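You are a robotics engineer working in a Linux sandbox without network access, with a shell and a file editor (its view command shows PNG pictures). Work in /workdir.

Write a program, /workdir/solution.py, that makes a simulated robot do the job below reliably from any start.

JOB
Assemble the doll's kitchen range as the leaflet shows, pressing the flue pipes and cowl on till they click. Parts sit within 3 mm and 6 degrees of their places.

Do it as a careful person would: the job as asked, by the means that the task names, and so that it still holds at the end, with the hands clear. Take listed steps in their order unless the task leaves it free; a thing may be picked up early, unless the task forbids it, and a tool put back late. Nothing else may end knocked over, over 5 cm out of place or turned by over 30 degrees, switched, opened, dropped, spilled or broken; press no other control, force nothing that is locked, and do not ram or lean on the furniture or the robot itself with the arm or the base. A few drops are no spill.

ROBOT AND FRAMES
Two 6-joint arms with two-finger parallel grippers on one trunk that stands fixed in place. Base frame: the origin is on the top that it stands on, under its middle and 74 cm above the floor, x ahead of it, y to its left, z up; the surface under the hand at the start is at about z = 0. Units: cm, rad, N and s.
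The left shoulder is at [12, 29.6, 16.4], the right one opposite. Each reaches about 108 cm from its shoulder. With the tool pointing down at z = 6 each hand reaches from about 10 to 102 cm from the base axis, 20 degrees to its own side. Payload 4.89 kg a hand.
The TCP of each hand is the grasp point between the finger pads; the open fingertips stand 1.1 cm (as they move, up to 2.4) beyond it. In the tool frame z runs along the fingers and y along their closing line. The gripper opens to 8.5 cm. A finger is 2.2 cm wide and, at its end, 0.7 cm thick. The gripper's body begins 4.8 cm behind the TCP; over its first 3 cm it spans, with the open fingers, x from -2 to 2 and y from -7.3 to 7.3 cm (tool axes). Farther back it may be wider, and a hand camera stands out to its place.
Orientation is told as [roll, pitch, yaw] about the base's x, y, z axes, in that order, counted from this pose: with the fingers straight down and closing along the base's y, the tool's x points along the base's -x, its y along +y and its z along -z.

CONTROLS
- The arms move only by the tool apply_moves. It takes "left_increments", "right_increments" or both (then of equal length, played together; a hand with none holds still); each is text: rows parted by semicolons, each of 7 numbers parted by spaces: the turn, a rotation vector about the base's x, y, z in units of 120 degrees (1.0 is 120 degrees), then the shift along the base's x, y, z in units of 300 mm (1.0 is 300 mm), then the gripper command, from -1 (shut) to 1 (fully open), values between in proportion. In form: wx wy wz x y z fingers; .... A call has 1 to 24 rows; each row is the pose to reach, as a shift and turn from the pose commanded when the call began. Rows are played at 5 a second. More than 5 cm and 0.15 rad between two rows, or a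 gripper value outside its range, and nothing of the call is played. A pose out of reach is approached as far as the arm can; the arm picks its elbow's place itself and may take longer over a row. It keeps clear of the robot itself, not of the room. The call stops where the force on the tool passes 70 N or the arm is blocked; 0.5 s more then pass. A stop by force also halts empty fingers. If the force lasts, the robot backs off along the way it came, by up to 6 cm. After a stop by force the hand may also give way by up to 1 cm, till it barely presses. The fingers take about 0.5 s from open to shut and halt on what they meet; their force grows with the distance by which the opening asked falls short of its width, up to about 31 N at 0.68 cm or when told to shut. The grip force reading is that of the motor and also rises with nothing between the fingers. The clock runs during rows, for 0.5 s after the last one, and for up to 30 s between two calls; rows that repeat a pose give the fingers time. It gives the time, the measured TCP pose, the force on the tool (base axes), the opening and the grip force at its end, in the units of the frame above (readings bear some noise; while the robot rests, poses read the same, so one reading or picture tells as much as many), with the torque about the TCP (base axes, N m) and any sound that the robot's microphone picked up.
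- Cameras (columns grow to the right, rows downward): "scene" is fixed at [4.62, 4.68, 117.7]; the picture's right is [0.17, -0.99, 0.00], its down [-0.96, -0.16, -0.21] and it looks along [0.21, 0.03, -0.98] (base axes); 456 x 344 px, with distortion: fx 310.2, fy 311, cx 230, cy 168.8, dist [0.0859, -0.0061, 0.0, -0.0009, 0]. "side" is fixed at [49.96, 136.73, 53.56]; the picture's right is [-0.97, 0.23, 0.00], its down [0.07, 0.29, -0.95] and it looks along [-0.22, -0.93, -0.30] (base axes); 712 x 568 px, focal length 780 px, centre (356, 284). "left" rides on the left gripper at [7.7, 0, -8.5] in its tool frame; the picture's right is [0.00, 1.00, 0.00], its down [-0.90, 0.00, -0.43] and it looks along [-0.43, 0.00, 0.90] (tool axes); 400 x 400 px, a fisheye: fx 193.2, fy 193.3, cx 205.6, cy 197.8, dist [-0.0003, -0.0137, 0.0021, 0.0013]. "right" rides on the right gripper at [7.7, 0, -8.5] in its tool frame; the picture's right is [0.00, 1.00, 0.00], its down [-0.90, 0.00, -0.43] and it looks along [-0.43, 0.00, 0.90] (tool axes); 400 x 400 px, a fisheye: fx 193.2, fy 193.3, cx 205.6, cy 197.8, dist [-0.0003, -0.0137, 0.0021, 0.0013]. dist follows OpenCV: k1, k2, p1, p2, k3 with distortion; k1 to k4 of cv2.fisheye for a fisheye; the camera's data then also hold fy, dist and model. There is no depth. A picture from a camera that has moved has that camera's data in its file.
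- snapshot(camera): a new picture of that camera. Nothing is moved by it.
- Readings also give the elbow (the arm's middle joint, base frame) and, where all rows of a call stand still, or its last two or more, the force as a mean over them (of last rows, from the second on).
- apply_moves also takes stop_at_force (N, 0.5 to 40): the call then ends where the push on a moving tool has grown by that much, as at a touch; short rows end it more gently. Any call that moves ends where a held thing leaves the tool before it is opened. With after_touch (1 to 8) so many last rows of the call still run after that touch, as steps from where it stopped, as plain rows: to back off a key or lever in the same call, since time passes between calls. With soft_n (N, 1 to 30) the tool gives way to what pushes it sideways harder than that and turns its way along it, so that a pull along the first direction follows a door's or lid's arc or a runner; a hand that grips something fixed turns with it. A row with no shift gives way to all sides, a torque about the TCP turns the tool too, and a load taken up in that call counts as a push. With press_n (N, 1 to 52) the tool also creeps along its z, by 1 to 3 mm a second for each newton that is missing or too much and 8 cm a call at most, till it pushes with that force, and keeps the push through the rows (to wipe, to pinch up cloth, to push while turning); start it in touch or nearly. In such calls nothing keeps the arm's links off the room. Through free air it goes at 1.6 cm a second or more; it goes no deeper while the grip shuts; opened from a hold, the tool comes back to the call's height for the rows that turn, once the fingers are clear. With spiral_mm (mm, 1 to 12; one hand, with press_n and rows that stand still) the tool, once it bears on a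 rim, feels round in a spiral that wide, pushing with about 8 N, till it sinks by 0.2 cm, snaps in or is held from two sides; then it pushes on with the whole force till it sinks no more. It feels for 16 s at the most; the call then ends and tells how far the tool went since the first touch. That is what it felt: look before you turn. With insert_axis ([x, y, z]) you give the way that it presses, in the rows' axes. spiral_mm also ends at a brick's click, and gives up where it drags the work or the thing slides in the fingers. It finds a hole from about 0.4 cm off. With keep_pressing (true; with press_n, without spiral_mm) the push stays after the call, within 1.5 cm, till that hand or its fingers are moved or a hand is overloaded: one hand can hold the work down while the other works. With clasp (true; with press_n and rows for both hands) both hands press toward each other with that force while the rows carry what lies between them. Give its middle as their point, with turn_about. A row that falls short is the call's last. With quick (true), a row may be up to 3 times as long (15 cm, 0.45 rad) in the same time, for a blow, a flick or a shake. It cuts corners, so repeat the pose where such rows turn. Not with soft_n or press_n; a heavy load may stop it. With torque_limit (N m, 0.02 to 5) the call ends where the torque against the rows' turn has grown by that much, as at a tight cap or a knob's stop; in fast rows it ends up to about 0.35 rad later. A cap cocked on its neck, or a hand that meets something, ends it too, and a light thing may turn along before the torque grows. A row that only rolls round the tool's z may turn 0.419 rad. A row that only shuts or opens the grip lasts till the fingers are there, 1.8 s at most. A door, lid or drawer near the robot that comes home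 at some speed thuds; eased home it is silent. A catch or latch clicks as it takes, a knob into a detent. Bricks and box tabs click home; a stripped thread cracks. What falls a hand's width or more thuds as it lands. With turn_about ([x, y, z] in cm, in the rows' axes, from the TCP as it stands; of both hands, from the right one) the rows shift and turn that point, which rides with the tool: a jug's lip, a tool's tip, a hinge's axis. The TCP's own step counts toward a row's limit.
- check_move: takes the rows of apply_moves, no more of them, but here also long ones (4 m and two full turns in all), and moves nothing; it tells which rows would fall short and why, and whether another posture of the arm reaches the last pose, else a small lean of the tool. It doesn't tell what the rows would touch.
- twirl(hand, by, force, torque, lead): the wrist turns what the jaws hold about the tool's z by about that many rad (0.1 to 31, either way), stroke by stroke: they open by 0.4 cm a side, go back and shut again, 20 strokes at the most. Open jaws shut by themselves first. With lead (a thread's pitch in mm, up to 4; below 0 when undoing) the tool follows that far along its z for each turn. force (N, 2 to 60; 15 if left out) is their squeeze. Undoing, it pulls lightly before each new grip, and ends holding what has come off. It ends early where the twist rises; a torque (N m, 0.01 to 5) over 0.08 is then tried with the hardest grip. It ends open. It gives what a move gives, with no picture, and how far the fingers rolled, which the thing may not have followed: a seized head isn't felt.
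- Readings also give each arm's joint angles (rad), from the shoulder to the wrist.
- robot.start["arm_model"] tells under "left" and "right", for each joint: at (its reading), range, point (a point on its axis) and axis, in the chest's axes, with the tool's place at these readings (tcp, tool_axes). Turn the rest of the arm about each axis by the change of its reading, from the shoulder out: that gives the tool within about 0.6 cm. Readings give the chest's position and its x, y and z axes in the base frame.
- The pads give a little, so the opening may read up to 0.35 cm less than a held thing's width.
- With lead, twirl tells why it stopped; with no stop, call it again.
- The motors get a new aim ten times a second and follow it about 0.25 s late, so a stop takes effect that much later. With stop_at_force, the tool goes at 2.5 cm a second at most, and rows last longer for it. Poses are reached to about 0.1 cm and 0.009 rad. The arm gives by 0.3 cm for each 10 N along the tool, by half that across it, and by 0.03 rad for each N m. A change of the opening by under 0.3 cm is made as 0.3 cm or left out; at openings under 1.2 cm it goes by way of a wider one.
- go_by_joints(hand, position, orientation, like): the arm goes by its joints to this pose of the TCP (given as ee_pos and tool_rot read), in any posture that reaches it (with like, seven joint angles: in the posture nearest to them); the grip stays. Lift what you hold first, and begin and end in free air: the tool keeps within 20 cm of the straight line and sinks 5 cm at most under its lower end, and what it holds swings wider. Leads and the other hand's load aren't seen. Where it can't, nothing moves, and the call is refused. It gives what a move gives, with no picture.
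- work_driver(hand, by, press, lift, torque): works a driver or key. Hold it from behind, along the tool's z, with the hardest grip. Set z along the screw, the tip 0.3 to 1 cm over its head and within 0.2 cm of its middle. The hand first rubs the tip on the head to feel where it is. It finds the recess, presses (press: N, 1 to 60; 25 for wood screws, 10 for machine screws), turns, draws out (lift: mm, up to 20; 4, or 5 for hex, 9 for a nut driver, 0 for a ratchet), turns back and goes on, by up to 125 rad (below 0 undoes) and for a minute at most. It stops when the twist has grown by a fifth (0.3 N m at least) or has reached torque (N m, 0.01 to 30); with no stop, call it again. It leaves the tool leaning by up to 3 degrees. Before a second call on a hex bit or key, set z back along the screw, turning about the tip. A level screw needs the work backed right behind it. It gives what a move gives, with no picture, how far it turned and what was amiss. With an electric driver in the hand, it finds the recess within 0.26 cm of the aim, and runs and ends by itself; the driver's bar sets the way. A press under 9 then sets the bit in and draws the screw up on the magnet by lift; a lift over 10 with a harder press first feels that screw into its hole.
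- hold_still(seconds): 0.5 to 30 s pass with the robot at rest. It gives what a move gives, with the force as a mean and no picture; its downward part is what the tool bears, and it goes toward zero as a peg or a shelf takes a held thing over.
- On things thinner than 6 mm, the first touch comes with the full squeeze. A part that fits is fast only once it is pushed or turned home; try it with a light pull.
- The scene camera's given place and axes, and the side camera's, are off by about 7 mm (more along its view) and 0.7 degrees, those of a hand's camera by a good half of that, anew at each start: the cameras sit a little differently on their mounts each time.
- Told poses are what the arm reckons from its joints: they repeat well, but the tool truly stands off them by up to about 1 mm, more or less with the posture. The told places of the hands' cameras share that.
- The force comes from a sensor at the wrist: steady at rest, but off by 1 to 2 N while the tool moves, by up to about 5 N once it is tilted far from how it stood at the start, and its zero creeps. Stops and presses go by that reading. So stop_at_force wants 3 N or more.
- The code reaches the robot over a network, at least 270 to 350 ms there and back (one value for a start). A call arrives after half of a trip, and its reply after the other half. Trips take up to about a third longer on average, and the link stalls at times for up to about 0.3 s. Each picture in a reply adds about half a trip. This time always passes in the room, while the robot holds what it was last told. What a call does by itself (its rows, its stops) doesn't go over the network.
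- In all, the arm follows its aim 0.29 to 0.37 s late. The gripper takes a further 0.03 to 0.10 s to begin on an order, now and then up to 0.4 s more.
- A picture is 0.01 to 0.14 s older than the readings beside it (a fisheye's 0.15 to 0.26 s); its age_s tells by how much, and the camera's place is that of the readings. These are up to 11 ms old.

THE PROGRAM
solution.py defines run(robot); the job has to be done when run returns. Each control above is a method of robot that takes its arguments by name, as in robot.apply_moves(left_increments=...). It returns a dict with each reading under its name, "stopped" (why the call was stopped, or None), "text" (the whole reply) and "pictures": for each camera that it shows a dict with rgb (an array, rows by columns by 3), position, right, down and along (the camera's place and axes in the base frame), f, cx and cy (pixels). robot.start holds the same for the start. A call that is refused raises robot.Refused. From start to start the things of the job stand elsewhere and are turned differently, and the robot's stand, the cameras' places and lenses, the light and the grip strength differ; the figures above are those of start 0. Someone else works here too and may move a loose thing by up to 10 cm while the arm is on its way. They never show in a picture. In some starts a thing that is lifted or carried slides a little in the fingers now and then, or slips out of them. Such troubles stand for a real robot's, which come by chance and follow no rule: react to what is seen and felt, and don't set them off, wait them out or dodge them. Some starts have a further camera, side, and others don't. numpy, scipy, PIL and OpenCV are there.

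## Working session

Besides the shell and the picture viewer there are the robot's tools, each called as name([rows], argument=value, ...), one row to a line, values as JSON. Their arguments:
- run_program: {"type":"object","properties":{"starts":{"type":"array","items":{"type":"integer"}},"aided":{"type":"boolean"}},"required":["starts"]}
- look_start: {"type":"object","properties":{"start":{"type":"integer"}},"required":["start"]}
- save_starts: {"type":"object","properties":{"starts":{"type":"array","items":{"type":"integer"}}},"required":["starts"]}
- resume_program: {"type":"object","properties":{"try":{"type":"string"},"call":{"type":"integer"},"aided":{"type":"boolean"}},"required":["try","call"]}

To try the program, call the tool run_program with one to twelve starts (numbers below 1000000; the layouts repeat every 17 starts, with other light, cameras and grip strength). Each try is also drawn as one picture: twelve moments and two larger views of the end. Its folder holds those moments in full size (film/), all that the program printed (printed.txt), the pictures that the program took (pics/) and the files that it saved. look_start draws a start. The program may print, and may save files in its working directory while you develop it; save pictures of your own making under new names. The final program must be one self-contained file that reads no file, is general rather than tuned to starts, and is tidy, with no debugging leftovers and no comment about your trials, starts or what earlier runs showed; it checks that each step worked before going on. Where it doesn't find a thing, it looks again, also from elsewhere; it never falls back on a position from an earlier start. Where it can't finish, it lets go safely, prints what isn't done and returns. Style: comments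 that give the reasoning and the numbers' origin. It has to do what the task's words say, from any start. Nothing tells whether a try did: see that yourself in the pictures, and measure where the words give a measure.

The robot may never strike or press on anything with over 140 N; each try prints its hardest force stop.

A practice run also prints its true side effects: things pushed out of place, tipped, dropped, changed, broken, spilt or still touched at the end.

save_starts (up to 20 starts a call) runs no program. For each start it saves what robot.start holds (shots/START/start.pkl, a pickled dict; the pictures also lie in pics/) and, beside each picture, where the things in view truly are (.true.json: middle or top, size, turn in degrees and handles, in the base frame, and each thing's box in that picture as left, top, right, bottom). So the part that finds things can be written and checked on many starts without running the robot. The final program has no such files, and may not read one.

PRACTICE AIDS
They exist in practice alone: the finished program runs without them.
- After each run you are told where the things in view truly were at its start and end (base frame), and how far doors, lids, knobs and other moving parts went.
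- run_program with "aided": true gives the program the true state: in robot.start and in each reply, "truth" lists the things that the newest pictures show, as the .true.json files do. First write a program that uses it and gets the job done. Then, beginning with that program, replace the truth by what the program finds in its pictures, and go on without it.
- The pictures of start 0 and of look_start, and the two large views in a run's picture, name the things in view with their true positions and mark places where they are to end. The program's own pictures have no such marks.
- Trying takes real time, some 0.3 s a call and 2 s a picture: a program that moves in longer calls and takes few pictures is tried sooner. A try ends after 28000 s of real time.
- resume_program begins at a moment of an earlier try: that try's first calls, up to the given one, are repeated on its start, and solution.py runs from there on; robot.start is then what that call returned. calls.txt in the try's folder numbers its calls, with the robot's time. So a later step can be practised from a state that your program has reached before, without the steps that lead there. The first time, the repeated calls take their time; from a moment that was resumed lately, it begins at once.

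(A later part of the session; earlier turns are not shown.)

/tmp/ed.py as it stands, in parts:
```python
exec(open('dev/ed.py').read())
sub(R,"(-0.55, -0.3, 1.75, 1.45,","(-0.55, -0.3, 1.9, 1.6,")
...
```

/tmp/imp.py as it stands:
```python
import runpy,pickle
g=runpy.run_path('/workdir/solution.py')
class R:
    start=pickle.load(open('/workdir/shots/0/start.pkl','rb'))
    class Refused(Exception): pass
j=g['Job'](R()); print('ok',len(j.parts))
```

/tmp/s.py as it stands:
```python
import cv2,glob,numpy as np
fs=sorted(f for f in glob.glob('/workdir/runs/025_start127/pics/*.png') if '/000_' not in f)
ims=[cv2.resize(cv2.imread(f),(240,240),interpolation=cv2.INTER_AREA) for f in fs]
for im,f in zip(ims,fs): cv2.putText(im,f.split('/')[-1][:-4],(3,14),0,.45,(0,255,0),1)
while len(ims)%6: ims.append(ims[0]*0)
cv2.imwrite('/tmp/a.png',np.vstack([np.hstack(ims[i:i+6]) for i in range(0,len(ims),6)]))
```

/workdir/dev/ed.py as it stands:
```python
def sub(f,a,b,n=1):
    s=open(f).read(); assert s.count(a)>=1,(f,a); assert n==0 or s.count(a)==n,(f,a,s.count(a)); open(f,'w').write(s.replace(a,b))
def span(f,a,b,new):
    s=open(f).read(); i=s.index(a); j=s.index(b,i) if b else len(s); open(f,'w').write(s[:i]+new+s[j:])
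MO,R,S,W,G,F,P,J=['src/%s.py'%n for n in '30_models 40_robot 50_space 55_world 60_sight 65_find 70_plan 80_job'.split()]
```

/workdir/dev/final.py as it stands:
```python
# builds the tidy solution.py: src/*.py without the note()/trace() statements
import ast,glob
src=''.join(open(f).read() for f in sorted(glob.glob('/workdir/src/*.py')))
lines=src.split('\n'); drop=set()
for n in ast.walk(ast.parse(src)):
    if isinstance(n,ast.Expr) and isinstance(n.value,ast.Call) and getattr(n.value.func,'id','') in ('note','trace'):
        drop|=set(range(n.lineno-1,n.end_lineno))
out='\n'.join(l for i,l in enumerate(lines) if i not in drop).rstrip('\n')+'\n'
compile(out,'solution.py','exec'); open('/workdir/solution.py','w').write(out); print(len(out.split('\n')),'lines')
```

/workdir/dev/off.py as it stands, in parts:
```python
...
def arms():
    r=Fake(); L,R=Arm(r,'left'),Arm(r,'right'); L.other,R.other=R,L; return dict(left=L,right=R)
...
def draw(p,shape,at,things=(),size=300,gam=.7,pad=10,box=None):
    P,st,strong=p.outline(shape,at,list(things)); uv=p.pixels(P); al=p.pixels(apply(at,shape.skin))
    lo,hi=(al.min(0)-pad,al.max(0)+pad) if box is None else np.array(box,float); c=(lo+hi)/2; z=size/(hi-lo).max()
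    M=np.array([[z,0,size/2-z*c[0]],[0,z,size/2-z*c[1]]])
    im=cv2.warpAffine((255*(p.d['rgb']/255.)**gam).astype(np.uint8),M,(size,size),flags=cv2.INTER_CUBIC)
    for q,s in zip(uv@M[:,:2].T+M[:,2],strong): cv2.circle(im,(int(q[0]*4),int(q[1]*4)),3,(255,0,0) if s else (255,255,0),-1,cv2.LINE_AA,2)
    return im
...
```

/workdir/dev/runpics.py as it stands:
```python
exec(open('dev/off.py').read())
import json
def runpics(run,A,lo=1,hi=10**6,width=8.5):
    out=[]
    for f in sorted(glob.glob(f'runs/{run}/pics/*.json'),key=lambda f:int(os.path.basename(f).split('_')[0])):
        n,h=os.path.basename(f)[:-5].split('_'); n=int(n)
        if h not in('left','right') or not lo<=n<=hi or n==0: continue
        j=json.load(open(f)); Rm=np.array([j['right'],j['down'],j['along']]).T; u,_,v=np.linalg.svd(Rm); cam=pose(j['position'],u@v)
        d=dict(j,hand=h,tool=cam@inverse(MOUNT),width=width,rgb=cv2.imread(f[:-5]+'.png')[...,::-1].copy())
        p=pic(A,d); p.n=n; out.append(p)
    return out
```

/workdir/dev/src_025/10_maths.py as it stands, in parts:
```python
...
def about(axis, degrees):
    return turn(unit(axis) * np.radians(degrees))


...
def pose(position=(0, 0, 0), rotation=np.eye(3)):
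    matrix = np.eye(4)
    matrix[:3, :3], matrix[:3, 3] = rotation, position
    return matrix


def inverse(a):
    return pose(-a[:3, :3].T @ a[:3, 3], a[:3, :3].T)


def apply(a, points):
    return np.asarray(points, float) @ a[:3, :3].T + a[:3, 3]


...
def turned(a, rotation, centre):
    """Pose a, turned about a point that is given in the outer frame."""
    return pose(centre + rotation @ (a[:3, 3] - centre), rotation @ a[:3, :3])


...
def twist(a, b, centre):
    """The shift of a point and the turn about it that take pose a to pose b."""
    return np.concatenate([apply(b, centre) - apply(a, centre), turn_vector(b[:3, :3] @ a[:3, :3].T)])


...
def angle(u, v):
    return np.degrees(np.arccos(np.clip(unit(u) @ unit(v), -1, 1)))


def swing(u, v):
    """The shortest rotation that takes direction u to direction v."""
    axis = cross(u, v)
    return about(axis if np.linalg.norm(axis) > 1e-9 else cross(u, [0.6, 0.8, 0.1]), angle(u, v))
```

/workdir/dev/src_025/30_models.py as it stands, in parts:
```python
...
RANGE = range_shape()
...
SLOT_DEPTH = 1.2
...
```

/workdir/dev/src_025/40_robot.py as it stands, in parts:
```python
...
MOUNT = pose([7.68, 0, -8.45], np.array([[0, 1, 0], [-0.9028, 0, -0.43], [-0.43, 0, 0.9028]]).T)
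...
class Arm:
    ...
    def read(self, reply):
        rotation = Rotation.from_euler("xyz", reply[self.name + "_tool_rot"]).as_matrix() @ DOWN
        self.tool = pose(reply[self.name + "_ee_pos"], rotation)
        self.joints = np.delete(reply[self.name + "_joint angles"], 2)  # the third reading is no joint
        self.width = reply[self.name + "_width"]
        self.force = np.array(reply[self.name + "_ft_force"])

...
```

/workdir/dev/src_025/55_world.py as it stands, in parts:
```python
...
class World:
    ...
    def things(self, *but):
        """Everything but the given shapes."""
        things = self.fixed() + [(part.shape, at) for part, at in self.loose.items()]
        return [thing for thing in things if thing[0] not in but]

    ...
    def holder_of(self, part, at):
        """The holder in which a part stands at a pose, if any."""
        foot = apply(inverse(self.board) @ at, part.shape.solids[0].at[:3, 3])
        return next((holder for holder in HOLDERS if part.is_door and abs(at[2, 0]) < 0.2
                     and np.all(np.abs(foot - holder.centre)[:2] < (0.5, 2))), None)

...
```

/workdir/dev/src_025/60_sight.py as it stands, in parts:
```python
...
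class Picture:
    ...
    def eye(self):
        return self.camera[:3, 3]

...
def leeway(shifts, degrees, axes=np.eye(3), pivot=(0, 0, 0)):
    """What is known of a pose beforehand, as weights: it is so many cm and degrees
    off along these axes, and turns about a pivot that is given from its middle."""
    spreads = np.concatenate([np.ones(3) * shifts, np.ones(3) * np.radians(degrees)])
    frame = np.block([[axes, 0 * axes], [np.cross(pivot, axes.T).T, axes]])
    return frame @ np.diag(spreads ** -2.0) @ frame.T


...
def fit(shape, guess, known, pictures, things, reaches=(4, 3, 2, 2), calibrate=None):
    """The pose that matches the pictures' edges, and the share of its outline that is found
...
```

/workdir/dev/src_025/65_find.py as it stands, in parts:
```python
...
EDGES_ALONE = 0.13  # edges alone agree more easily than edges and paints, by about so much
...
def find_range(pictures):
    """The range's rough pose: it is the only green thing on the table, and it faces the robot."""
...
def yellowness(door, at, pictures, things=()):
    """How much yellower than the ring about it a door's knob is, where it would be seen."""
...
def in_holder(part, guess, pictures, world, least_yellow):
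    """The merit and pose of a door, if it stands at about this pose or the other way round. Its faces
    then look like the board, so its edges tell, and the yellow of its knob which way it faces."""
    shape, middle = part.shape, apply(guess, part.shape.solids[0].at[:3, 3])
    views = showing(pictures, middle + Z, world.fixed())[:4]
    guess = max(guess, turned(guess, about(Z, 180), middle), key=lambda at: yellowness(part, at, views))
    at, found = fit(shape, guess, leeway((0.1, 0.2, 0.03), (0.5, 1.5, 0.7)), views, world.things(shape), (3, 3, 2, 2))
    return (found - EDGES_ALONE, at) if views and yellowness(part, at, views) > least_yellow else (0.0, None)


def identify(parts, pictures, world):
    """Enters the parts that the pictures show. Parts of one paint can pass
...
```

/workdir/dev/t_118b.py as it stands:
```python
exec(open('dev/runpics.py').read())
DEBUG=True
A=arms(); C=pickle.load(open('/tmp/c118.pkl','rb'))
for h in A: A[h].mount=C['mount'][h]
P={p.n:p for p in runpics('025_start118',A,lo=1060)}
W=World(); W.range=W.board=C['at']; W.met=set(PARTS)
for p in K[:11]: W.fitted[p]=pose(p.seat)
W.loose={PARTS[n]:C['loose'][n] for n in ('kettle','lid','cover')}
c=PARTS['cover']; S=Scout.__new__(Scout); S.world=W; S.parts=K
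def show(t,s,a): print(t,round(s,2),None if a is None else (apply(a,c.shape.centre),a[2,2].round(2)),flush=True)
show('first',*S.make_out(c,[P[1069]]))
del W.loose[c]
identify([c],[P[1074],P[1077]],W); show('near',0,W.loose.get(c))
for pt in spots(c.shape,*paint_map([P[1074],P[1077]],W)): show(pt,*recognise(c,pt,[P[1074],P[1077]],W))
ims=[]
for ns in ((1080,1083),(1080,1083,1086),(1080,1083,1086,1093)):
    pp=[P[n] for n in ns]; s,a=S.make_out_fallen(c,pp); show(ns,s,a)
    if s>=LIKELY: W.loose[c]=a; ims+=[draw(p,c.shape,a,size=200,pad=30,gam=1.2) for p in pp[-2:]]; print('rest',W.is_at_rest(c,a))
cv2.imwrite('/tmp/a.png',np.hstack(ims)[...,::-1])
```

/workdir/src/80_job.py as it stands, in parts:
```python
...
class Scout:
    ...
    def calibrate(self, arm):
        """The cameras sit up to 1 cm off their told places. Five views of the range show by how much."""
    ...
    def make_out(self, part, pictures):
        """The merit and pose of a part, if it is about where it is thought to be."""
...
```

View /tmp/a.png

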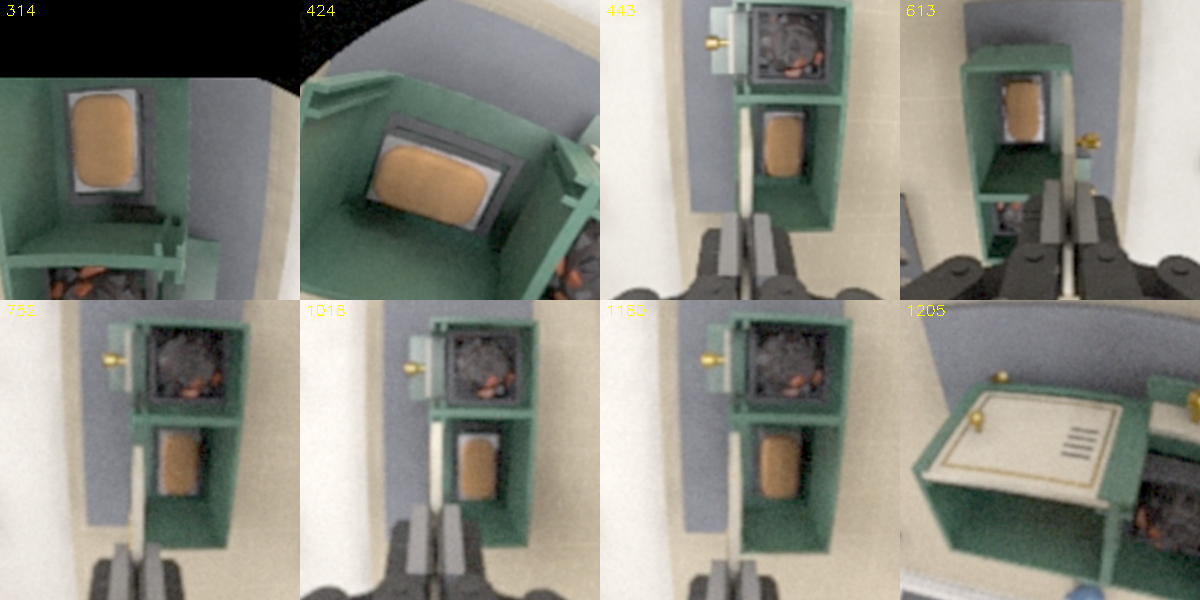

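```bash
cd /workdir && cat > dev/t_119.py <<'EOF'
exec(open('dev/runpics.py').read())
A=arms(); P=runpics('025_start119',A,hi=110)
L=[p for p in P if p.arm.name=='left']; Rr=[p for p in P if p.arm.name=='right']
at=find_range(L[:7])
for h,c in (('left',L[7:12]),('right',Rr[:5])):
    at,f=fit(RANGE,at,leeway((1, 1, 0.05), (0.1, 0.1, 2)), c, [], (12, 10, 8, 6, 5, 4, 3, 2, 2), A[h]); print(at[:3,3],f)
D=PARTS['oven door']; print(D.seat,D.travel,D.lead,D.play,D.shape.low,D.shape.high,[(p.point,p.width) for p in D.pinches])
P={p.n:p for p in runpics('025_start119',A,lo=420,hi=1210,width=.25)}
ims=[]
for n in (443,613,752,881,1018,1180):
    p=P[n]; g=at@pose(np.add(D.seat,(0,0,D.travel+D.lead+.25)))
    r,f=fit(RANGE,at,leeway((.2,.2,.05),(.1,.1,.6)),[p],[(D.shape,g)],(6,4,3,2,2))
    g=r@pose(np.add(D.seat,(0,0,D.travel+D.lead+.25)))
    d,fd=fit(D.shape,g,leeway((.1,.3,.2),(3,1,1)),[p],[(RANGE,r)],(8,6,4,3,2,2))
    t=twist(g,d,D.shape.centre); print(n,'range',r[:3,3],round(f,2),'door',round(fd,2),t[:3],np.degrees(t[3:]),'tcp in door',apply(inverse(g),p.tool[:3,3]),'lean',angle(p.tool[:3,2],-Z).round())
    ims.append(draw(p,D.shape,g,[],size=400,pad=15,gam=.8))
cv2.imwrite('/tmp/a.png',np.vstack([np.hstack(ims[i:i+3]) for i in (0,3)])[...,::-1])
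EOF
./py dev/t_119.py
```

```text
[25.221  6.984  0.908] 0.6130766116880866
[25.227  7.037  0.877] 0.7169703009849094
(-2.42, -2.4, 2.8) 5.56 1.5 0.06 [-1.098 -3.435  0.   ] [0.15  3.435 5.56 ] [((-0.77, -2.14, 3.0), 0.64), ((0, -2.835, 2.78), 5.56), ((0, -1.735, 2.78), 5.56), ((0, 0, 5.26), 0.3), ((0, -0.9, 5.159999999999999), 0.3), ((0, -2.985, 5.109999999999999), 0.3), ((-0.77, -2.14, 3.0), 0.64), ((-0.77, -2.14, 3.0), 0.64), ((0, 2.935, 5.06), 0.3), ((0, 2.935, 2.78), 0.3), ((0, 2.935, 0.5), 0.3), ((0, 0.0, 0.5), 0.3), ((0, -2.935, 0.5), 0.3), ((0, 0, 0.6), 6.87), ((0, 0, 4.96), 6.87)]
443 range [25.276  6.933  0.894] 0.73 door 0.93 [0.108 0.451 0.579] [-2.154 -0.171 -0.366] tcp in door [0.093 0.043 6.606] lean 0.0
613 range [25.252  6.99   0.89 ] 0.73 door 0.85 [-0.011 -0.028  0.229] [-10.452  -0.164  -0.469] tcp in door [-0.002 -0.002  6.645] lean 0.0
752 range [25.248  6.945  0.876] 0.62 door 0.78 [ 0.048 -0.06   0.443] [-8.646  0.309  0.742] tcp in door [0.054 0.127 7.312] lean 0.0
881 range [25.291  6.887  0.879] 0.62 door 0.78 [-0.015 -0.212  0.659] [-5.526 -0.095 -1.389] tcp in door [-0.114  0.121  7.35 ] lean 0.0
1018 range [25.226  6.908  0.896] 0.63 door 0.86 [0.003 0.593 0.285] [-0.109 -0.049  0.07 ] tcp in door [ 0.033 -0.473  6.994] lean 15.0
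1180 range [25.239  6.943  0.869] 0.6 door 0.84 [-0.052  0.179  0.054] [-4.675 -0.024  0.697] tcp in door [-0.078 -0.827  7.   ] lean 0.0
```

View /tmp/a.png

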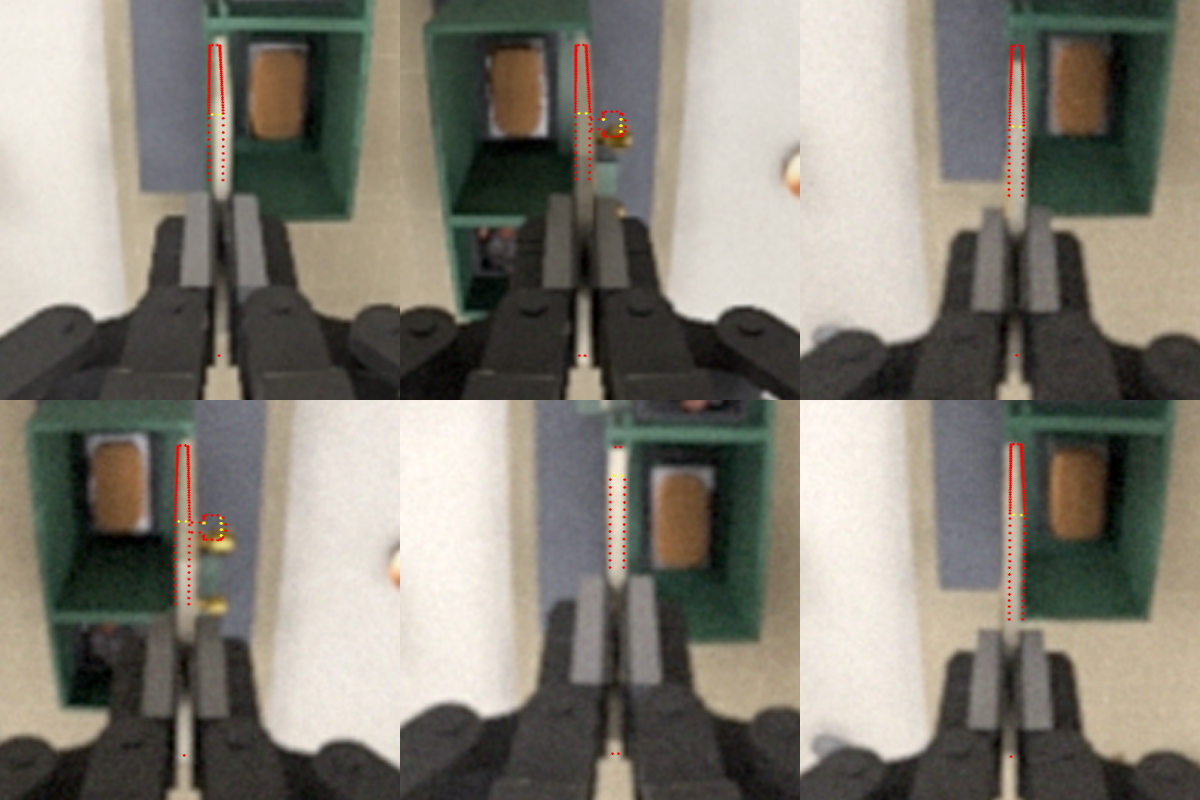

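```bash
cd /workdir && python3 - <<'EOF'
s=open('dev/t_119.py').read()
s=s[:s.index("P={p.n")]+'''
W=World(); W.range=W.board=at; S=Scout.__new__(Scout); S.world=W
P={p.n:p for p in runpics('025_start119',A,lo=420,hi=1210)}
identify([D],L[:7],W); print(W.loose[D][:3,3])
ims=[]
for ns in ((427,431),(594,597,600),(722,725,728)):
    pp=[P[n] for n in ns]
    sc,a=S.make_out(D,pp[:-1]); print(ns,sc,a[:3,3],a[:3,2],a[:3,0])
    b,f=fit(D.shape,a,leeway((0.15, 0.15, 0.04), (0.7, 0.7, 3)),pp[-1:],W.things(D.shape)); print('  hover',f,b[:3,3],b[:3,2])
    b,f=fit(D.shape,a,leeway(.5,6),pp,W.things(D.shape),(10,8,6,4,3,2,2)); print('  free',f,b[:3,3],b[:3,2])
    ims+=[draw(p,D.shape,a,W.things(D.shape),size=300,pad=15,gam=1.2) for p in pp]
cv2.imwrite('/tmp/a.png',np.vstack([np.hstack(ims[i:i+4]) for i in (0,4)])[...,::-1])
'''
open('dev/t_119b.py','w').write(s)
EOF
./py dev/t_119b.py
```

```text
[25.221  6.984  0.908] 0.6130766116880866
[25.227  7.037  0.877] 0.7169703009849094
(-2.42, -2.4, 2.8) 5.56 1.5 0.06 [-1.098 -3.435  0.   ] [0.15  3.435 5.56 ] [((-0.77, -2.14, 3.0), 0.64), ((0, -2.835, 2.78), 5.56), ((0, -1.735, 2.78), 5.56), ((0, 0, 5.26), 0.3), ((0, -0.9, 5.159999999999999), 0.3), ((0, -2.985, 5.109999999999999), 0.3), ((-0.77, -2.14, 3.0), 0.64), ((-0.77, -2.14, 3.0), 0.64), ((0, 2.935, 5.06), 0.3), ((0, 2.935, 2.78), 0.3), ((0, 2.935, 0.5), 0.3), ((0, 0.0, 0.5), 0.3), ((0, -2.935, 0.5), 0.3), ((0, 0, 0.6), 6.87), ((0, 0, 4.96), 6.87)]
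[37.523 32.016  0.918]
(427, 431) 0.6576792937389043 [37.645 32.033  0.943] [-0.006 -0.003  1.   ] [ 1.    -0.006  0.006]
  hover 0.9042245651988563 [37.542 31.957  0.965] [0.003 0.003 1.   ]
  free 0.8088923640456742 [37.62  32.017  1.039] [-0.004 -0.001  1.   ]
(594, 597, 600) 0.31976425658348534 [37.5   32.075  0.928] [-0.03   0.005  1.   ] [ 1.    -0.002  0.03 ]
  hover 0.5163407957388674 [37.691 32.056  0.941] [-0.059 -0.     0.998]
  free 0.6212762870999177 [38.069 31.664  1.589] [-0.146  0.164  0.976]
(722, 725, 728) 0.2953797484497446 [37.426 32.057  0.928] [-0.01   0.003  1.   ] [ 1.    -0.001  0.01 ]
  hover 0.7218129653118954 [37.654 32.175  0.963] [-0.054  0.012  0.998]
  free 0.5278002343084367 [37.641 31.959  1.241] [-0.062  0.057  0.996]
```

View /tmp/a.png

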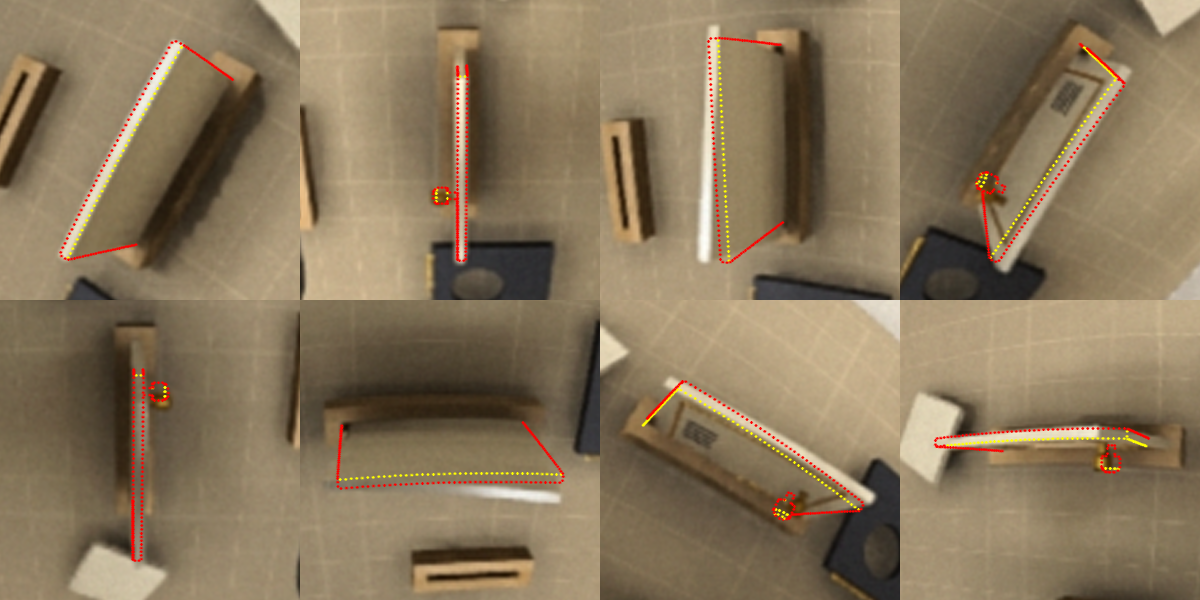

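```bash
cd /workdir && grep -n "def holder_of" -A8 src/55_world.py; grep -n "def is_at_rest" -A12 src/55_world.py; grep -n "def way_out" -A8 src/55_world.py; grep -n "def is_propped" -A8 src/55_world.py;  grep -n "SLOT_DEPTH\|HOLDERS" src/*.py | head; grep -n "def turned" -A5 src/10_maths.py
```

```text
85:    def holder_of(self, part, at):
86-        """The holder in which a part stands at a pose, if any."""
87-        foot = apply(inverse(self.board) @ at, part.shape.solids[0].at[:3, 3])
88-        return next((holder for holder in HOLDERS if part.is_door and abs(at[2, 0]) < 0.2
89-                     and np.all(np.abs(foot - holder.centre)[:2] < (0.5, 2))), None)
90-
91-    def propped_poses(self, part):
92-        """A door that lies flat can't be taken by its faces. It can when it stands on the plinth on the
93-        side that is far from its knob, leaning by the knob on a side wall, its top beyond the wall's end."""
106:    def is_at_rest(self, part, at):
107-        """Whether a part lies flat or stands in a place of its own, rather than leaning on something."""
108-        skin = apply(at, part.shape.skin)
109-        flat = any(angle((at @ spin)[2, :3], rest[2]) < 12 for rest in rests(part.plain) for spin in part.plain.turns)
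110-        return (flat and (skin[:, 2] - self.ground(skin)).min() < 0.4 or self.holder_of(part, at) or self.is_propped(part, at)
111-                or np.all(np.less(difference(part.plain, at, self.range @ pose(part.seat)), (1, 20))))
112-
113-    def way_out(self, part, at):
114-        """Up, and for a propped door also away from the range's corner."""
115-        corner = np.sign(apply(inverse(self.range) @ at, part.shape.centre)) * (0.5, 0.5, 0)
116-        return unit(Z + self.is_propped(part, at) * self.range[:3, :3] @ corner)
117-
118-    def ground(self, points):
113:    def way_out(self, part, at):
114-        """Up, and for a propped door also away from the range's corner."""
115-        corner = np.sign(apply(inverse(self.range) @ at, part.shape.centre)) * (0.5, 0.5, 0)
116-        return unit(Z + self.is_propped(part, at) * self.range[:3, :3] @ corner)
117-
118-    def ground(self, points):
119-        """Height of the table, the board, the plinth or the fitted hob under each point."""
120-        heights = np.zeros(len(points))
121-        if self.range is None:
103:    def is_propped(self, part, at):
104-        return any(np.all(np.less(gap(at, propped), (1, 12))) for propped in self.propped_poses(part))
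105-
106-    def is_at_rest(self, part, at):
107-        """Whether a part lies flat or stands in a place of its own, rather than leaning on something."""
108-        skin = apply(at, part.shape.skin)
109-        flat = any(angle((at @ spin)[2, :3], rest[2]) < 12 for rest in rests(part.plain) for spin in part.plain.turns)
110-        return (flat and (skin[:, 2] - self.ground(skin)).min() < 0.4 or self.holder_of(part, at) or self.is_propped(part, at)
111-                or np.all(np.less(difference(part.plain, at, self.range @ pose(part.seat)), (1, 20))))
src/30_models.py:36:SLOT_DEPTH = 1.2
src/30_models.py:41:    return Shape([Box(xs, ys, (0, SLOT_DEPTH), "wood", pose([x, y, 0], about(Z, a))) for a in (0, 180)
src/30_models.py:45:HOLDERS = {holder(4.78, 23, 5.62, 4.42): 4.42, holder(12.28, 25, 8.2, 7): 7}  # with their slots' lengths
src/30_models.py:46:FIXTURES = [*HOLDERS, *(Shape([Cone((0, 0.85), (0.42, 0.42), "wood", pose([4.8, y, 0]))]) for y in (-22.5, -29.5))]
src/55_world.py:88:        return next((holder for holder in HOLDERS if part.is_door and abs(at[2, 0]) < 0.2
src/65_find.py:343:                    for holder, slot in HOLDERS.items() if part.is_door and 0 < slot - 2 * part.shape.high[1] < 0.5]
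src/80_job.py:362:            if (arm.tool[:3, 3] - goal[:3, 3]) @ out < SLOT_DEPTH / 2:
60:def turned(a, rotation, centre):
61-    """Pose a, turned about a point that is given in the outer frame."""
62-    return pose(centre + rotation @ (a[:3, 3] - centre), rotation @ a[:3, :3])
63-
64-
65-def gap(a, b):
```

```bash
cd /workdir && cat > /tmp/e3.py <<'EOF'
exec(open('dev/ed.py').read())
sub(F,'''    return (found - EDGES_ALONE, at) if views and yellowness(part, at, views) > least_yellow else (0.0, None)
''','''    upright = pose(apply(world.board, world.holder_of(part, guess).centre * (1, 1, 0)), swing(guess[:3, 2], Z) @ guess[:3, :3])
    for side in (0, -1, 1) if found < 0.6 and part.name in world.met else ():
        # One that was put back askew stands on the holder's end with a corner.
        cocked = turned(np.eye(4), about(X, -side * np.degrees(SLOT_DEPTH / shape.high[1] / 2)), side * shape.high[1] * Y)
        other = fit(shape, upright @ cocked, leeway(0.25, 3), views, world.things(shape), (6, 4, 3, 2, 2))
        at, found = other if other[1] > found + 0.1 and world.holder_of(part, other[0]) else (at, found)
    return (found - EDGES_ALONE, at) if views and yellowness(part, at, views) > least_yellow else (0.0, None)
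''')
EOF
python3 /tmp/e3.py; sed -i 's/^identify(\[D\],L\[:7\],W); print(W.loose\[D\]\[:3,3\])/identify([D],L[:7],W); print(W.loose[D][:3,3],W.met)/; s/((427,431),(594,597,600),(722,725,728))/((427,431),(594,597,600),(722,725,728),(861,864,869),(1000,1003,1006),(1161,1164,1167))/; s/for i in (0,4)\]/for i in (0,4,8,12)]/; s/size=300,pad=15,gam=1.2/size=220,pad=15,gam=1.2/' dev/t_119b.py; time ./py dev/t_119b.py
```

```text
[25.221  6.984  0.908] 0.6130766116880866
[25.227  7.037  0.877] 0.7169703009849094
(-2.42, -2.4, 2.8) 5.56 1.5 0.06 [-1.098 -3.435  0.   ] [0.15  3.435 5.56 ] [((-0.77, -2.14, 3.0), 0.64), ((0, -2.835, 2.78), 5.56), ((0, -1.735, 2.78), 5.56), ((0, 0, 5.26), 0.3), ((0, -0.9, 5.159999999999999), 0.3), ((0, -2.985, 5.109999999999999), 0.3), ((-0.77, -2.14, 3.0), 0.64), ((-0.77, -2.14, 3.0), 0.64), ((0, 2.935, 5.06), 0.3), ((0, 2.935, 2.78), 0.3), ((0, 2.935, 0.5), 0.3), ((0, 0.0, 0.5), 0.3), ((0, -2.935, 0.5), 0.3), ((0, 0, 0.6), 6.87), ((0, 0, 4.96), 6.87)]
[37.523 32.016  0.918] {'oven door'}
(427, 431) 0.6576792937389043 [37.645 32.033  0.943] [-0.006 -0.003  1.   ] [ 1.    -0.006  0.006]
  hover 0.9042245651988563 [37.542 31.957  0.965] [0.003 0.003 1.   ]
  free 0.8088923640456742 [37.62  32.017  1.039] [-0.004 -0.001  1.   ]
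(594, 597, 600) 0.5504872046572085 [38.136 31.661  1.585] [-0.162  0.158  0.974] [0.986 0.003 0.164]
  hover 0.5537009135776427 [38.081 31.603  1.561] [-0.147  0.161  0.976]
  free 0.6269536421194577 [38.08  31.651  1.616] [-0.149  0.167  0.975]
(722, 725, 728) 0.2953797484497446 [37.426 32.057  0.928] [-0.01   0.003  1.   ] [ 1.    -0.001  0.01 ]
  hover 0.7218129653118954 [37.654 32.175  0.963] [-0.054  0.012  0.998]
  free 0.5278002343084367 [37.641 31.959  1.241] [-0.062  0.057  0.996]
(861, 864, 869) 0.30526558014628064 [37.318 32.076  0.926] [0.015 0.01  1.   ] [ 1.    -0.024 -0.015]
  hover 0.7561864417542306 [37.385 32.18   0.95 ] [-0.004  0.007  1.   ]
  free 0.5325662554242083 [37.329 31.826  1.615] [-0.009  0.116  0.993]
(1000, 1003, 1006) 0.5407603795645741 [37.555 31.612  1.598] [-0.021  0.185  0.982] [1.    0.003 0.02 ]
  hover 0.8124927358293144 [37.543 31.65   1.608] [-0.029  0.182  0.983]
  free 0.7050467319954566 [37.505 31.594  1.602] [-0.016  0.19   0.982]
(1161, 1164, 1167) 0.5465718290298544 [37.633 32.096  0.981] [-0.055 -0.     0.999] [ 0.998 -0.007  0.055]
  hover 0.7810061315798095 [37.536 32.102  0.997] [-0.042  0.001  0.999]
  free 0.7001098147530543 [37.679 32.097  1.059] [-0.064  0.003  0.998]
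real	0m9.300s
user	0m8.698s
sys	0m0.580s
```

View /tmp/a.png

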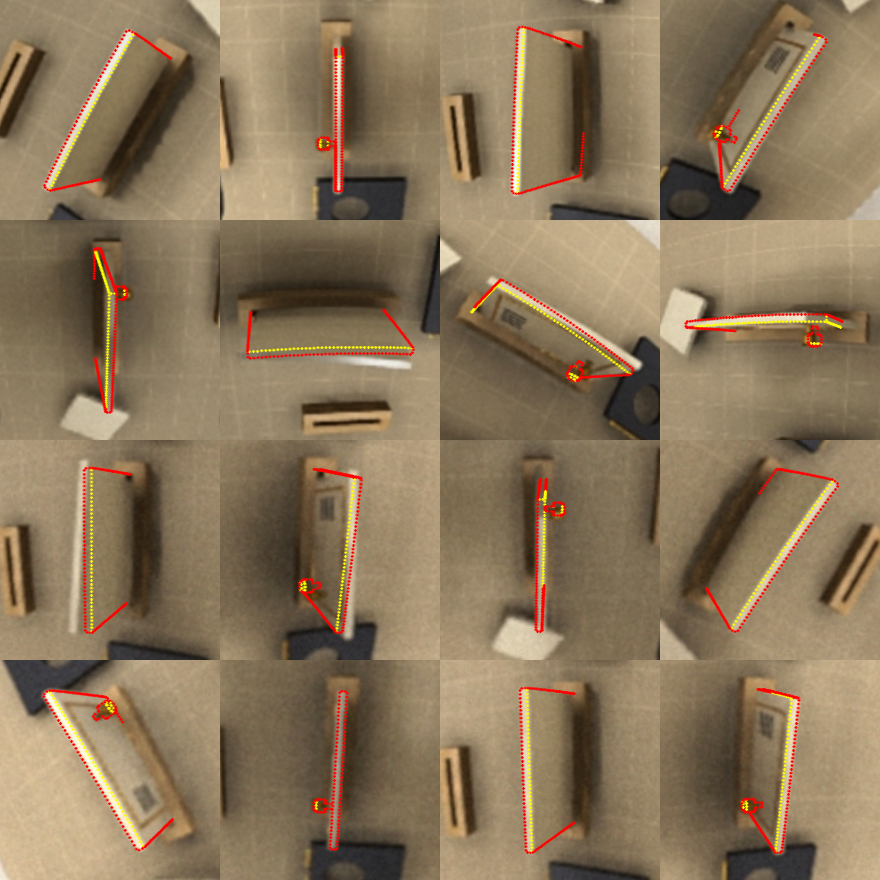

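```bash
cd /workdir && cat > /tmp/e4.py <<'EOF'
exec(open('dev/ed.py').read())
sub(F,'''        # One that was put back askew stands on the holder's end with a corner.
        cocked = turned(np.eye(4), about(X, -side * np.degrees(SLOT_DEPTH / shape.high[1] / 2)), side * shape.high[1] * Y)
        other = fit(shape, upright @ cocked, leeway(0.25, 3), views, world.things(shape), (6, 4, 3, 2, 2))
''','''        # One that was put back askew has one corner in the slot and the other halfway onto the holder's end.
        cocked = pose((0, -0.4 * side, abs(side) * SLOT_DEPTH / 2), about(X, -side * np.degrees(SLOT_DEPTH / 2 / shape.high[1])))
        other = fit(shape, upright @ cocked, leeway(0.25, 3), views, world.things(shape), (8, 6, 4, 3, 2, 2))
''')
EOF
python3 /tmp/e4.py; ./py dev/t_119b.py | grep '^([0-9]' | cut -c1-120
cat > dev/t_127.py <<'EOF'
exec(open('dev/runpics.py').read())
DEBUG=True
A=arms(); P=runpics('025_start127',A); cal=P[7:12]
for yaw,xy in ((10,(26.34,-12.93)),(25,(26.34,-12.93)),(-30,(27,-11)),(0,(25.3,-13))):
    S=Scout.__new__(Scout); S.world=World(); S.world.board=S.world.range=pose((*xy,.9),about(Z,yaw)); it=iter(cal); S.look=lambda *a:[next(it)]
    t=time.process_time(); S.calibrate(A['left']); print(time.process_time()-t,twist(MOUNT,A['left'].mount,np.zeros(3)))
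EOF
./py dev/t_127.py; sed -i 's/^cv2.imwrite.*//' dev/t_118b.py; ./py dev/t_118b.py | tail -6
```

```text
(427, 431) 0.6576792937389043 [37.645 32.033  0.943] [-0.006 -0.003  1.   ] [ 1.    -0.006  0.006]
(594, 597, 600) 0.6710970057244855 [37.554 31.502  1.636] [-0.051  0.193  0.98 ] [ 0.999 -0.004  0.053]
(722, 725, 728) 0.2953797484497446 [37.426 32.057  0.928] [-0.01   0.003  1.   ] [ 1.    -0.001  0.01 ]
(861, 864, 869) 0.30526558014628064 [37.318 32.076  0.926] [0.015 0.01  1.   ] [ 1.    -0.024 -0.015]
(1000, 1003, 1006) 0.5701195920665435 [37.536 31.596  1.61 ] [-0.017  0.189  0.982] [1.    0.003 0.017]
(1161, 1164, 1167) 0.5465718290298544 [37.633 32.096  0.981] [-0.055 -0.     0.999] [ 0.998 -0.007  0.055]
calibrated left 0.6967241681141426 5 [ 25.217 -12.954   0.931]
2.9686979410000003 [ 0.021  0.535  0.923 -0.004 -0.003 -0.003]
calibrated left 0.6967241681141426 5 [ 25.217 -12.954   0.931]
3.0085279160000002 [ 0.021  0.535  0.923 -0.004 -0.003 -0.003]
calibrated left 0.6967241681141426 5 [ 25.217 -12.954   0.931]
3.003035444 [ 0.021  0.535  0.923 -0.004 -0.003 -0.003]
calibrated left 0.6969111311927247 5 [ 25.218 -12.952   0.931]
1.996786267000001 [ 0.02   0.536  0.923 -0.004 -0.003 -0.003]
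hunt cover 0.0 0 0.05924629076684373 0.26192909335518033 [13.718  7.44   9.555] [-0.749  0.3    0.591]
(1080, 1083) 0.0 (array([18.746, 10.871,  3.225]), np.float64(0.96))
hunt cover 0.0 0 0.21983377575928373 0.3503097623717098 [22.821  6.071  7.177] [-0.189  0.587 -0.787]
(1080, 1083, 1086) 0.0 (array([18.924, 10.771,  3.076]), np.float64(0.97))
hunt cover 0.0 0 0.16960648118375427 0.3140583446861368 [22.884  6.125  7.077] [-0.255  0.495 -0.831]
(1080, 1083, 1086, 1093) 0.0 (array([18.942, 10.791,  3.16 ]), np.float64(0.97))
```

```bash
cd /workdir && python3 - <<'EOF'
s=open('dev/t_119b.py').read()
s=s[:s.index("ims=[]")]+'''
up=pose((37.5,32.0,.9))
for ns in ((722,725),(861,864)):
    pp=[P[n] for n in ns]; res=[]
    for deg in (0,-5,-10,-15):
      for dy in (-.5,0):
        for dz in (.4,.8,1.2):
          g=up@pose((0,dy,dz),about(X,deg)); b,f=fit(D.shape,g,leeway(.25,3),pp,W.things(D.shape),(8,6,4,3,2,2)); res.append((f,deg,dy,dz,b))
    for r in sorted(res,key=lambda r:-r[0])[:5]: print(ns,round(r[0],2),r[1:4],r[4][:3,3],r[4][:3,2],r[4][:3,0])
'''
open('dev/t_119c.py','w').write(s)
EOF
./py dev/t_119c.py | tail -10
```

```text
(722, 725) 0.65 (-10, -0.5, 1.2) [37.499 31.506  1.595] [-0.035  0.184  0.982] [0.999 0.004 0.035]
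(722, 725) 0.53 (-10, 0, 0.4) [37.631 31.904  1.219] [-0.041  0.111  0.993] [0.999 0.035 0.037]
(722, 725) 0.53 (-5, -0.5, 0.4) [38.194 31.305  1.312] [-0.138  0.176  0.975] [0.99  0.024 0.136]
(722, 725) 0.52 (-5, -0.5, 1.2) [38.151 30.865  1.291] [-0.121  0.255  0.959] [0.992 0.003 0.124]
(722, 725) 0.52 (-15, -0.5, 1.2) [37.506 31.795  1.825] [-0.062  0.128  0.99 ] [0.998 0.034 0.058]
(861, 864) 0.67 (-10, -0.5, 1.2) [37.537 31.45   1.656] [-0.051  0.192  0.98 ] [ 0.999 -0.004  0.053]
(861, 864) 0.67 (-15, -0.5, 1.2) [37.538 31.452  1.655] [-0.051  0.192  0.98 ] [ 0.999 -0.005  0.053]
(861, 864) 0.57 (-5, -0.5, 0.4) [38.088 31.468  1.663] [-0.153  0.187  0.97 ] [0.988 0.018 0.152]
(861, 864) 0.55 (-15, -0.5, 0.4) [37.998 31.514  1.248] [-0.108  0.179  0.978] [0.994 0.006 0.109]
(861, 864) 0.51 (-5, 0, 1.2) [37.486 32.012  1.87 ] [-0.067  0.085  0.994] [0.997 0.043 0.063]
```

```bash
cd /workdir && cat > /tmp/e5.py <<'EOF'
exec(open('dev/ed.py').read())
span(F,'''    upright = pose(apply(world.board, world.holder_of''','''    return (found - EDGES_ALONE, at) if views''','''    if found < 0.6 and part.name in world.met:
        # One that was put back askew has one corner in the slot and the other on the holder's end, which is 0.6 cm thick.
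        upright = pose(apply(world.board, world.holder_of(part, guess).centre * (1, 1, 0)), swing(guess[:3, 2], Z) @ guess[:3, :3])
        degrees = np.degrees(SLOT_DEPTH / 2 / shape.high[1])
        guesses = [upright] + [upright @ pose((0, 0.5 * side, lift * SLOT_DEPTH), about(X, side * degrees))
                               for side in (-1, 1) for lift in (0.6, 1)]
        other, better = max((fit(shape, each, leeway(0.25, 3), views, world.things(shape), (8, 6, 4, 3, 2, 2)) for each in guesses),
                            key=lambda result: result[1])
        at, found = (other, better) if better > found + 0.1 and world.holder_of(part, other) else (at, found)
''')
EOF
python3 /tmp/e5.py; ./py dev/t_119b.py | grep '^([0-9]' | cut -c1-120; python3 dev/final.py && python3 dev/lint.py; python3 /tmp/imp.py; diff dev/final_025.py solution.py
```

```text
(427, 431) 0.6576792937389043 [37.645 32.033  0.943] [-0.006 -0.003  1.   ] [ 1.    -0.006  0.006]
(594, 597, 600) 0.6666577492009641 [37.553 31.501  1.64 ] [-0.051  0.193  0.98 ] [ 0.999 -0.004  0.053]
(722, 725, 728) 0.4920421925857552 [37.502 31.514  1.596] [-0.036  0.182  0.983] [0.999 0.004 0.036]
(861, 864, 869) 0.5450542080659506 [37.537 31.452  1.656] [-0.051  0.191  0.98 ] [ 0.999 -0.005  0.053]
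(1000, 1003, 1006) 0.5905206753002729 [37.532 31.591  1.62 ] [-0.017  0.191  0.982] [1.    0.003 0.016]
(1161, 1164, 1167) 0.5465718290298544 [37.633 32.096  0.981] [-0.055 -0.     0.999] [ 0.998 -0.007  0.055]
2587 lines
unused spun 1455 {'things'}
unused limbs 140 {'eye', 'step'}
never used ['run']
undefined set() unused imports set()
long lines 12 152
0 triple blanks
ok 14
1588a1589,1597
>     if found < 0.6 and part.name in world.met:
>         # One that was put back askew has one corner in the slot and the other on the holder's end, which is 0.6 cm thick.
>         upright = pose(apply(world.board, world.holder_of(part, guess).centre * (1, 1, 0)), swing(guess[:3, 2], Z) @ guess[:3, :3])
>         degrees = np.degrees(SLOT_DEPTH / 2 / shape.high[1])
>         guesses = [upright] + [upright @ pose((0, 0.5 * side, lift * SLOT_DEPTH), about(X, side * degrees))
>                                for side in (-1, 1) for lift in (0.6, 1)]
>         other, better = max((fit(shape, each, leeway(0.25, 3), views, world.things(shape), (8, 6, 4, 3, 2, 2)) for each in guesses),
>                             key=lambda result: result[1])
>         at, found = (other, better) if better > found + 0.1 and world.holder_of(part, other) else (at, found)
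2053c2062,2072
<         at, found = fit(RANGE, world.range, leeway((1, 1, 0.05), (0.1, 0.1, 2)), pictures, [], (12, 10, 8, 6, 5, 4, 3, 2, 2), arm)
---
>         arm.mount, results = MOUNT, []
>         guesses = [guess for guess in (world.range, find_range(pictures)) if guess is not None]
>         # The fit finds the edges from about 10 degrees off, and a rough pose may be turned by more than that.
>         for degrees, guess in itertools.product((0, -8, 8, -16, 16, -24, 24, -32, 32), guesses):
>             guess = turned(guess, about(Z, degrees), apply(guess, RANGE.centre))
>             at, found = fit(RANGE, guess, leeway((1, 1, 0.05), (0.1, 0.1, 2)), pictures, [], (12, 10, 8, 6, 5, 4, 3, 2, 2), arm)
>             results.append((found, at, arm.mount))
>             arm.mount = MOUNT
>             if found > 0.6:
>                 break
>         found, at, mount = max(results, key=lambda result: result[0])
2055a2075
>         arm.mount = mount
2119,2120c2139,2141
<         if better > max(least, usual + 0.04) and (score < LIKELY or np.any(np.greater(difference(part.plain, at, other), (0.3, 10)))):
<             return max(found, LIKELY), other
---
>         differs = score < LIKELY or np.any(np.greater(difference(part.plain, at, other), (0.3, 10)))
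>         if differs and better > max(least, usual + 0.04) and found > 0.43:  # any patterned face offers a third of an outline
>             return found, other
2158c2179
<         Where it isn't known by its shape, the patches of its paint, the range and the hob are looked at."""
---
>         Where that fails, the likest and the largest patches of its paint, the range and the hob are looked at."""
2173d2193
<         leads = spots(part.shape, *paint_map(pictures, world))
2174a2195,2197
>         leads = [point for point in spots(part.shape, *paint_map(pictures, world)) if distances(others, point[None], 2)[0] > 1.2]
>         likest = np.argsort([-recognise(part, point, pictures, world)[0] for point in leads])
>         leads = [lead for i in dict.fromkeys([*likest[:4], *range(4)]) for lead in leads[i:i + 1]]
2177c2200
<         for point in [*leads[distances(others, leads, 2) > 1.2][:4], *inside, *on_hob]:
---
>         for point in [*leads, *inside, *on_hob]:
2514c2537,2540
<                 if sum(isinstance(each, Stuck) for each in troubles) == 3:
---
>                 stuck = sum(isinstance(each, Stuck) for each in troubles) * isinstance(trouble, Stuck)
>                 if stuck == 2:  # it may be something else that is taken for it, so the whole table is searched
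>                     world.loose.pop(part, None)
>                 if stuck == 3:
```

```bash
cd /workdir && cp solution.py dev/final_026.py && rm -rf dev/src_026 && cp -r src dev/src_026
```

```text
(no output)
```

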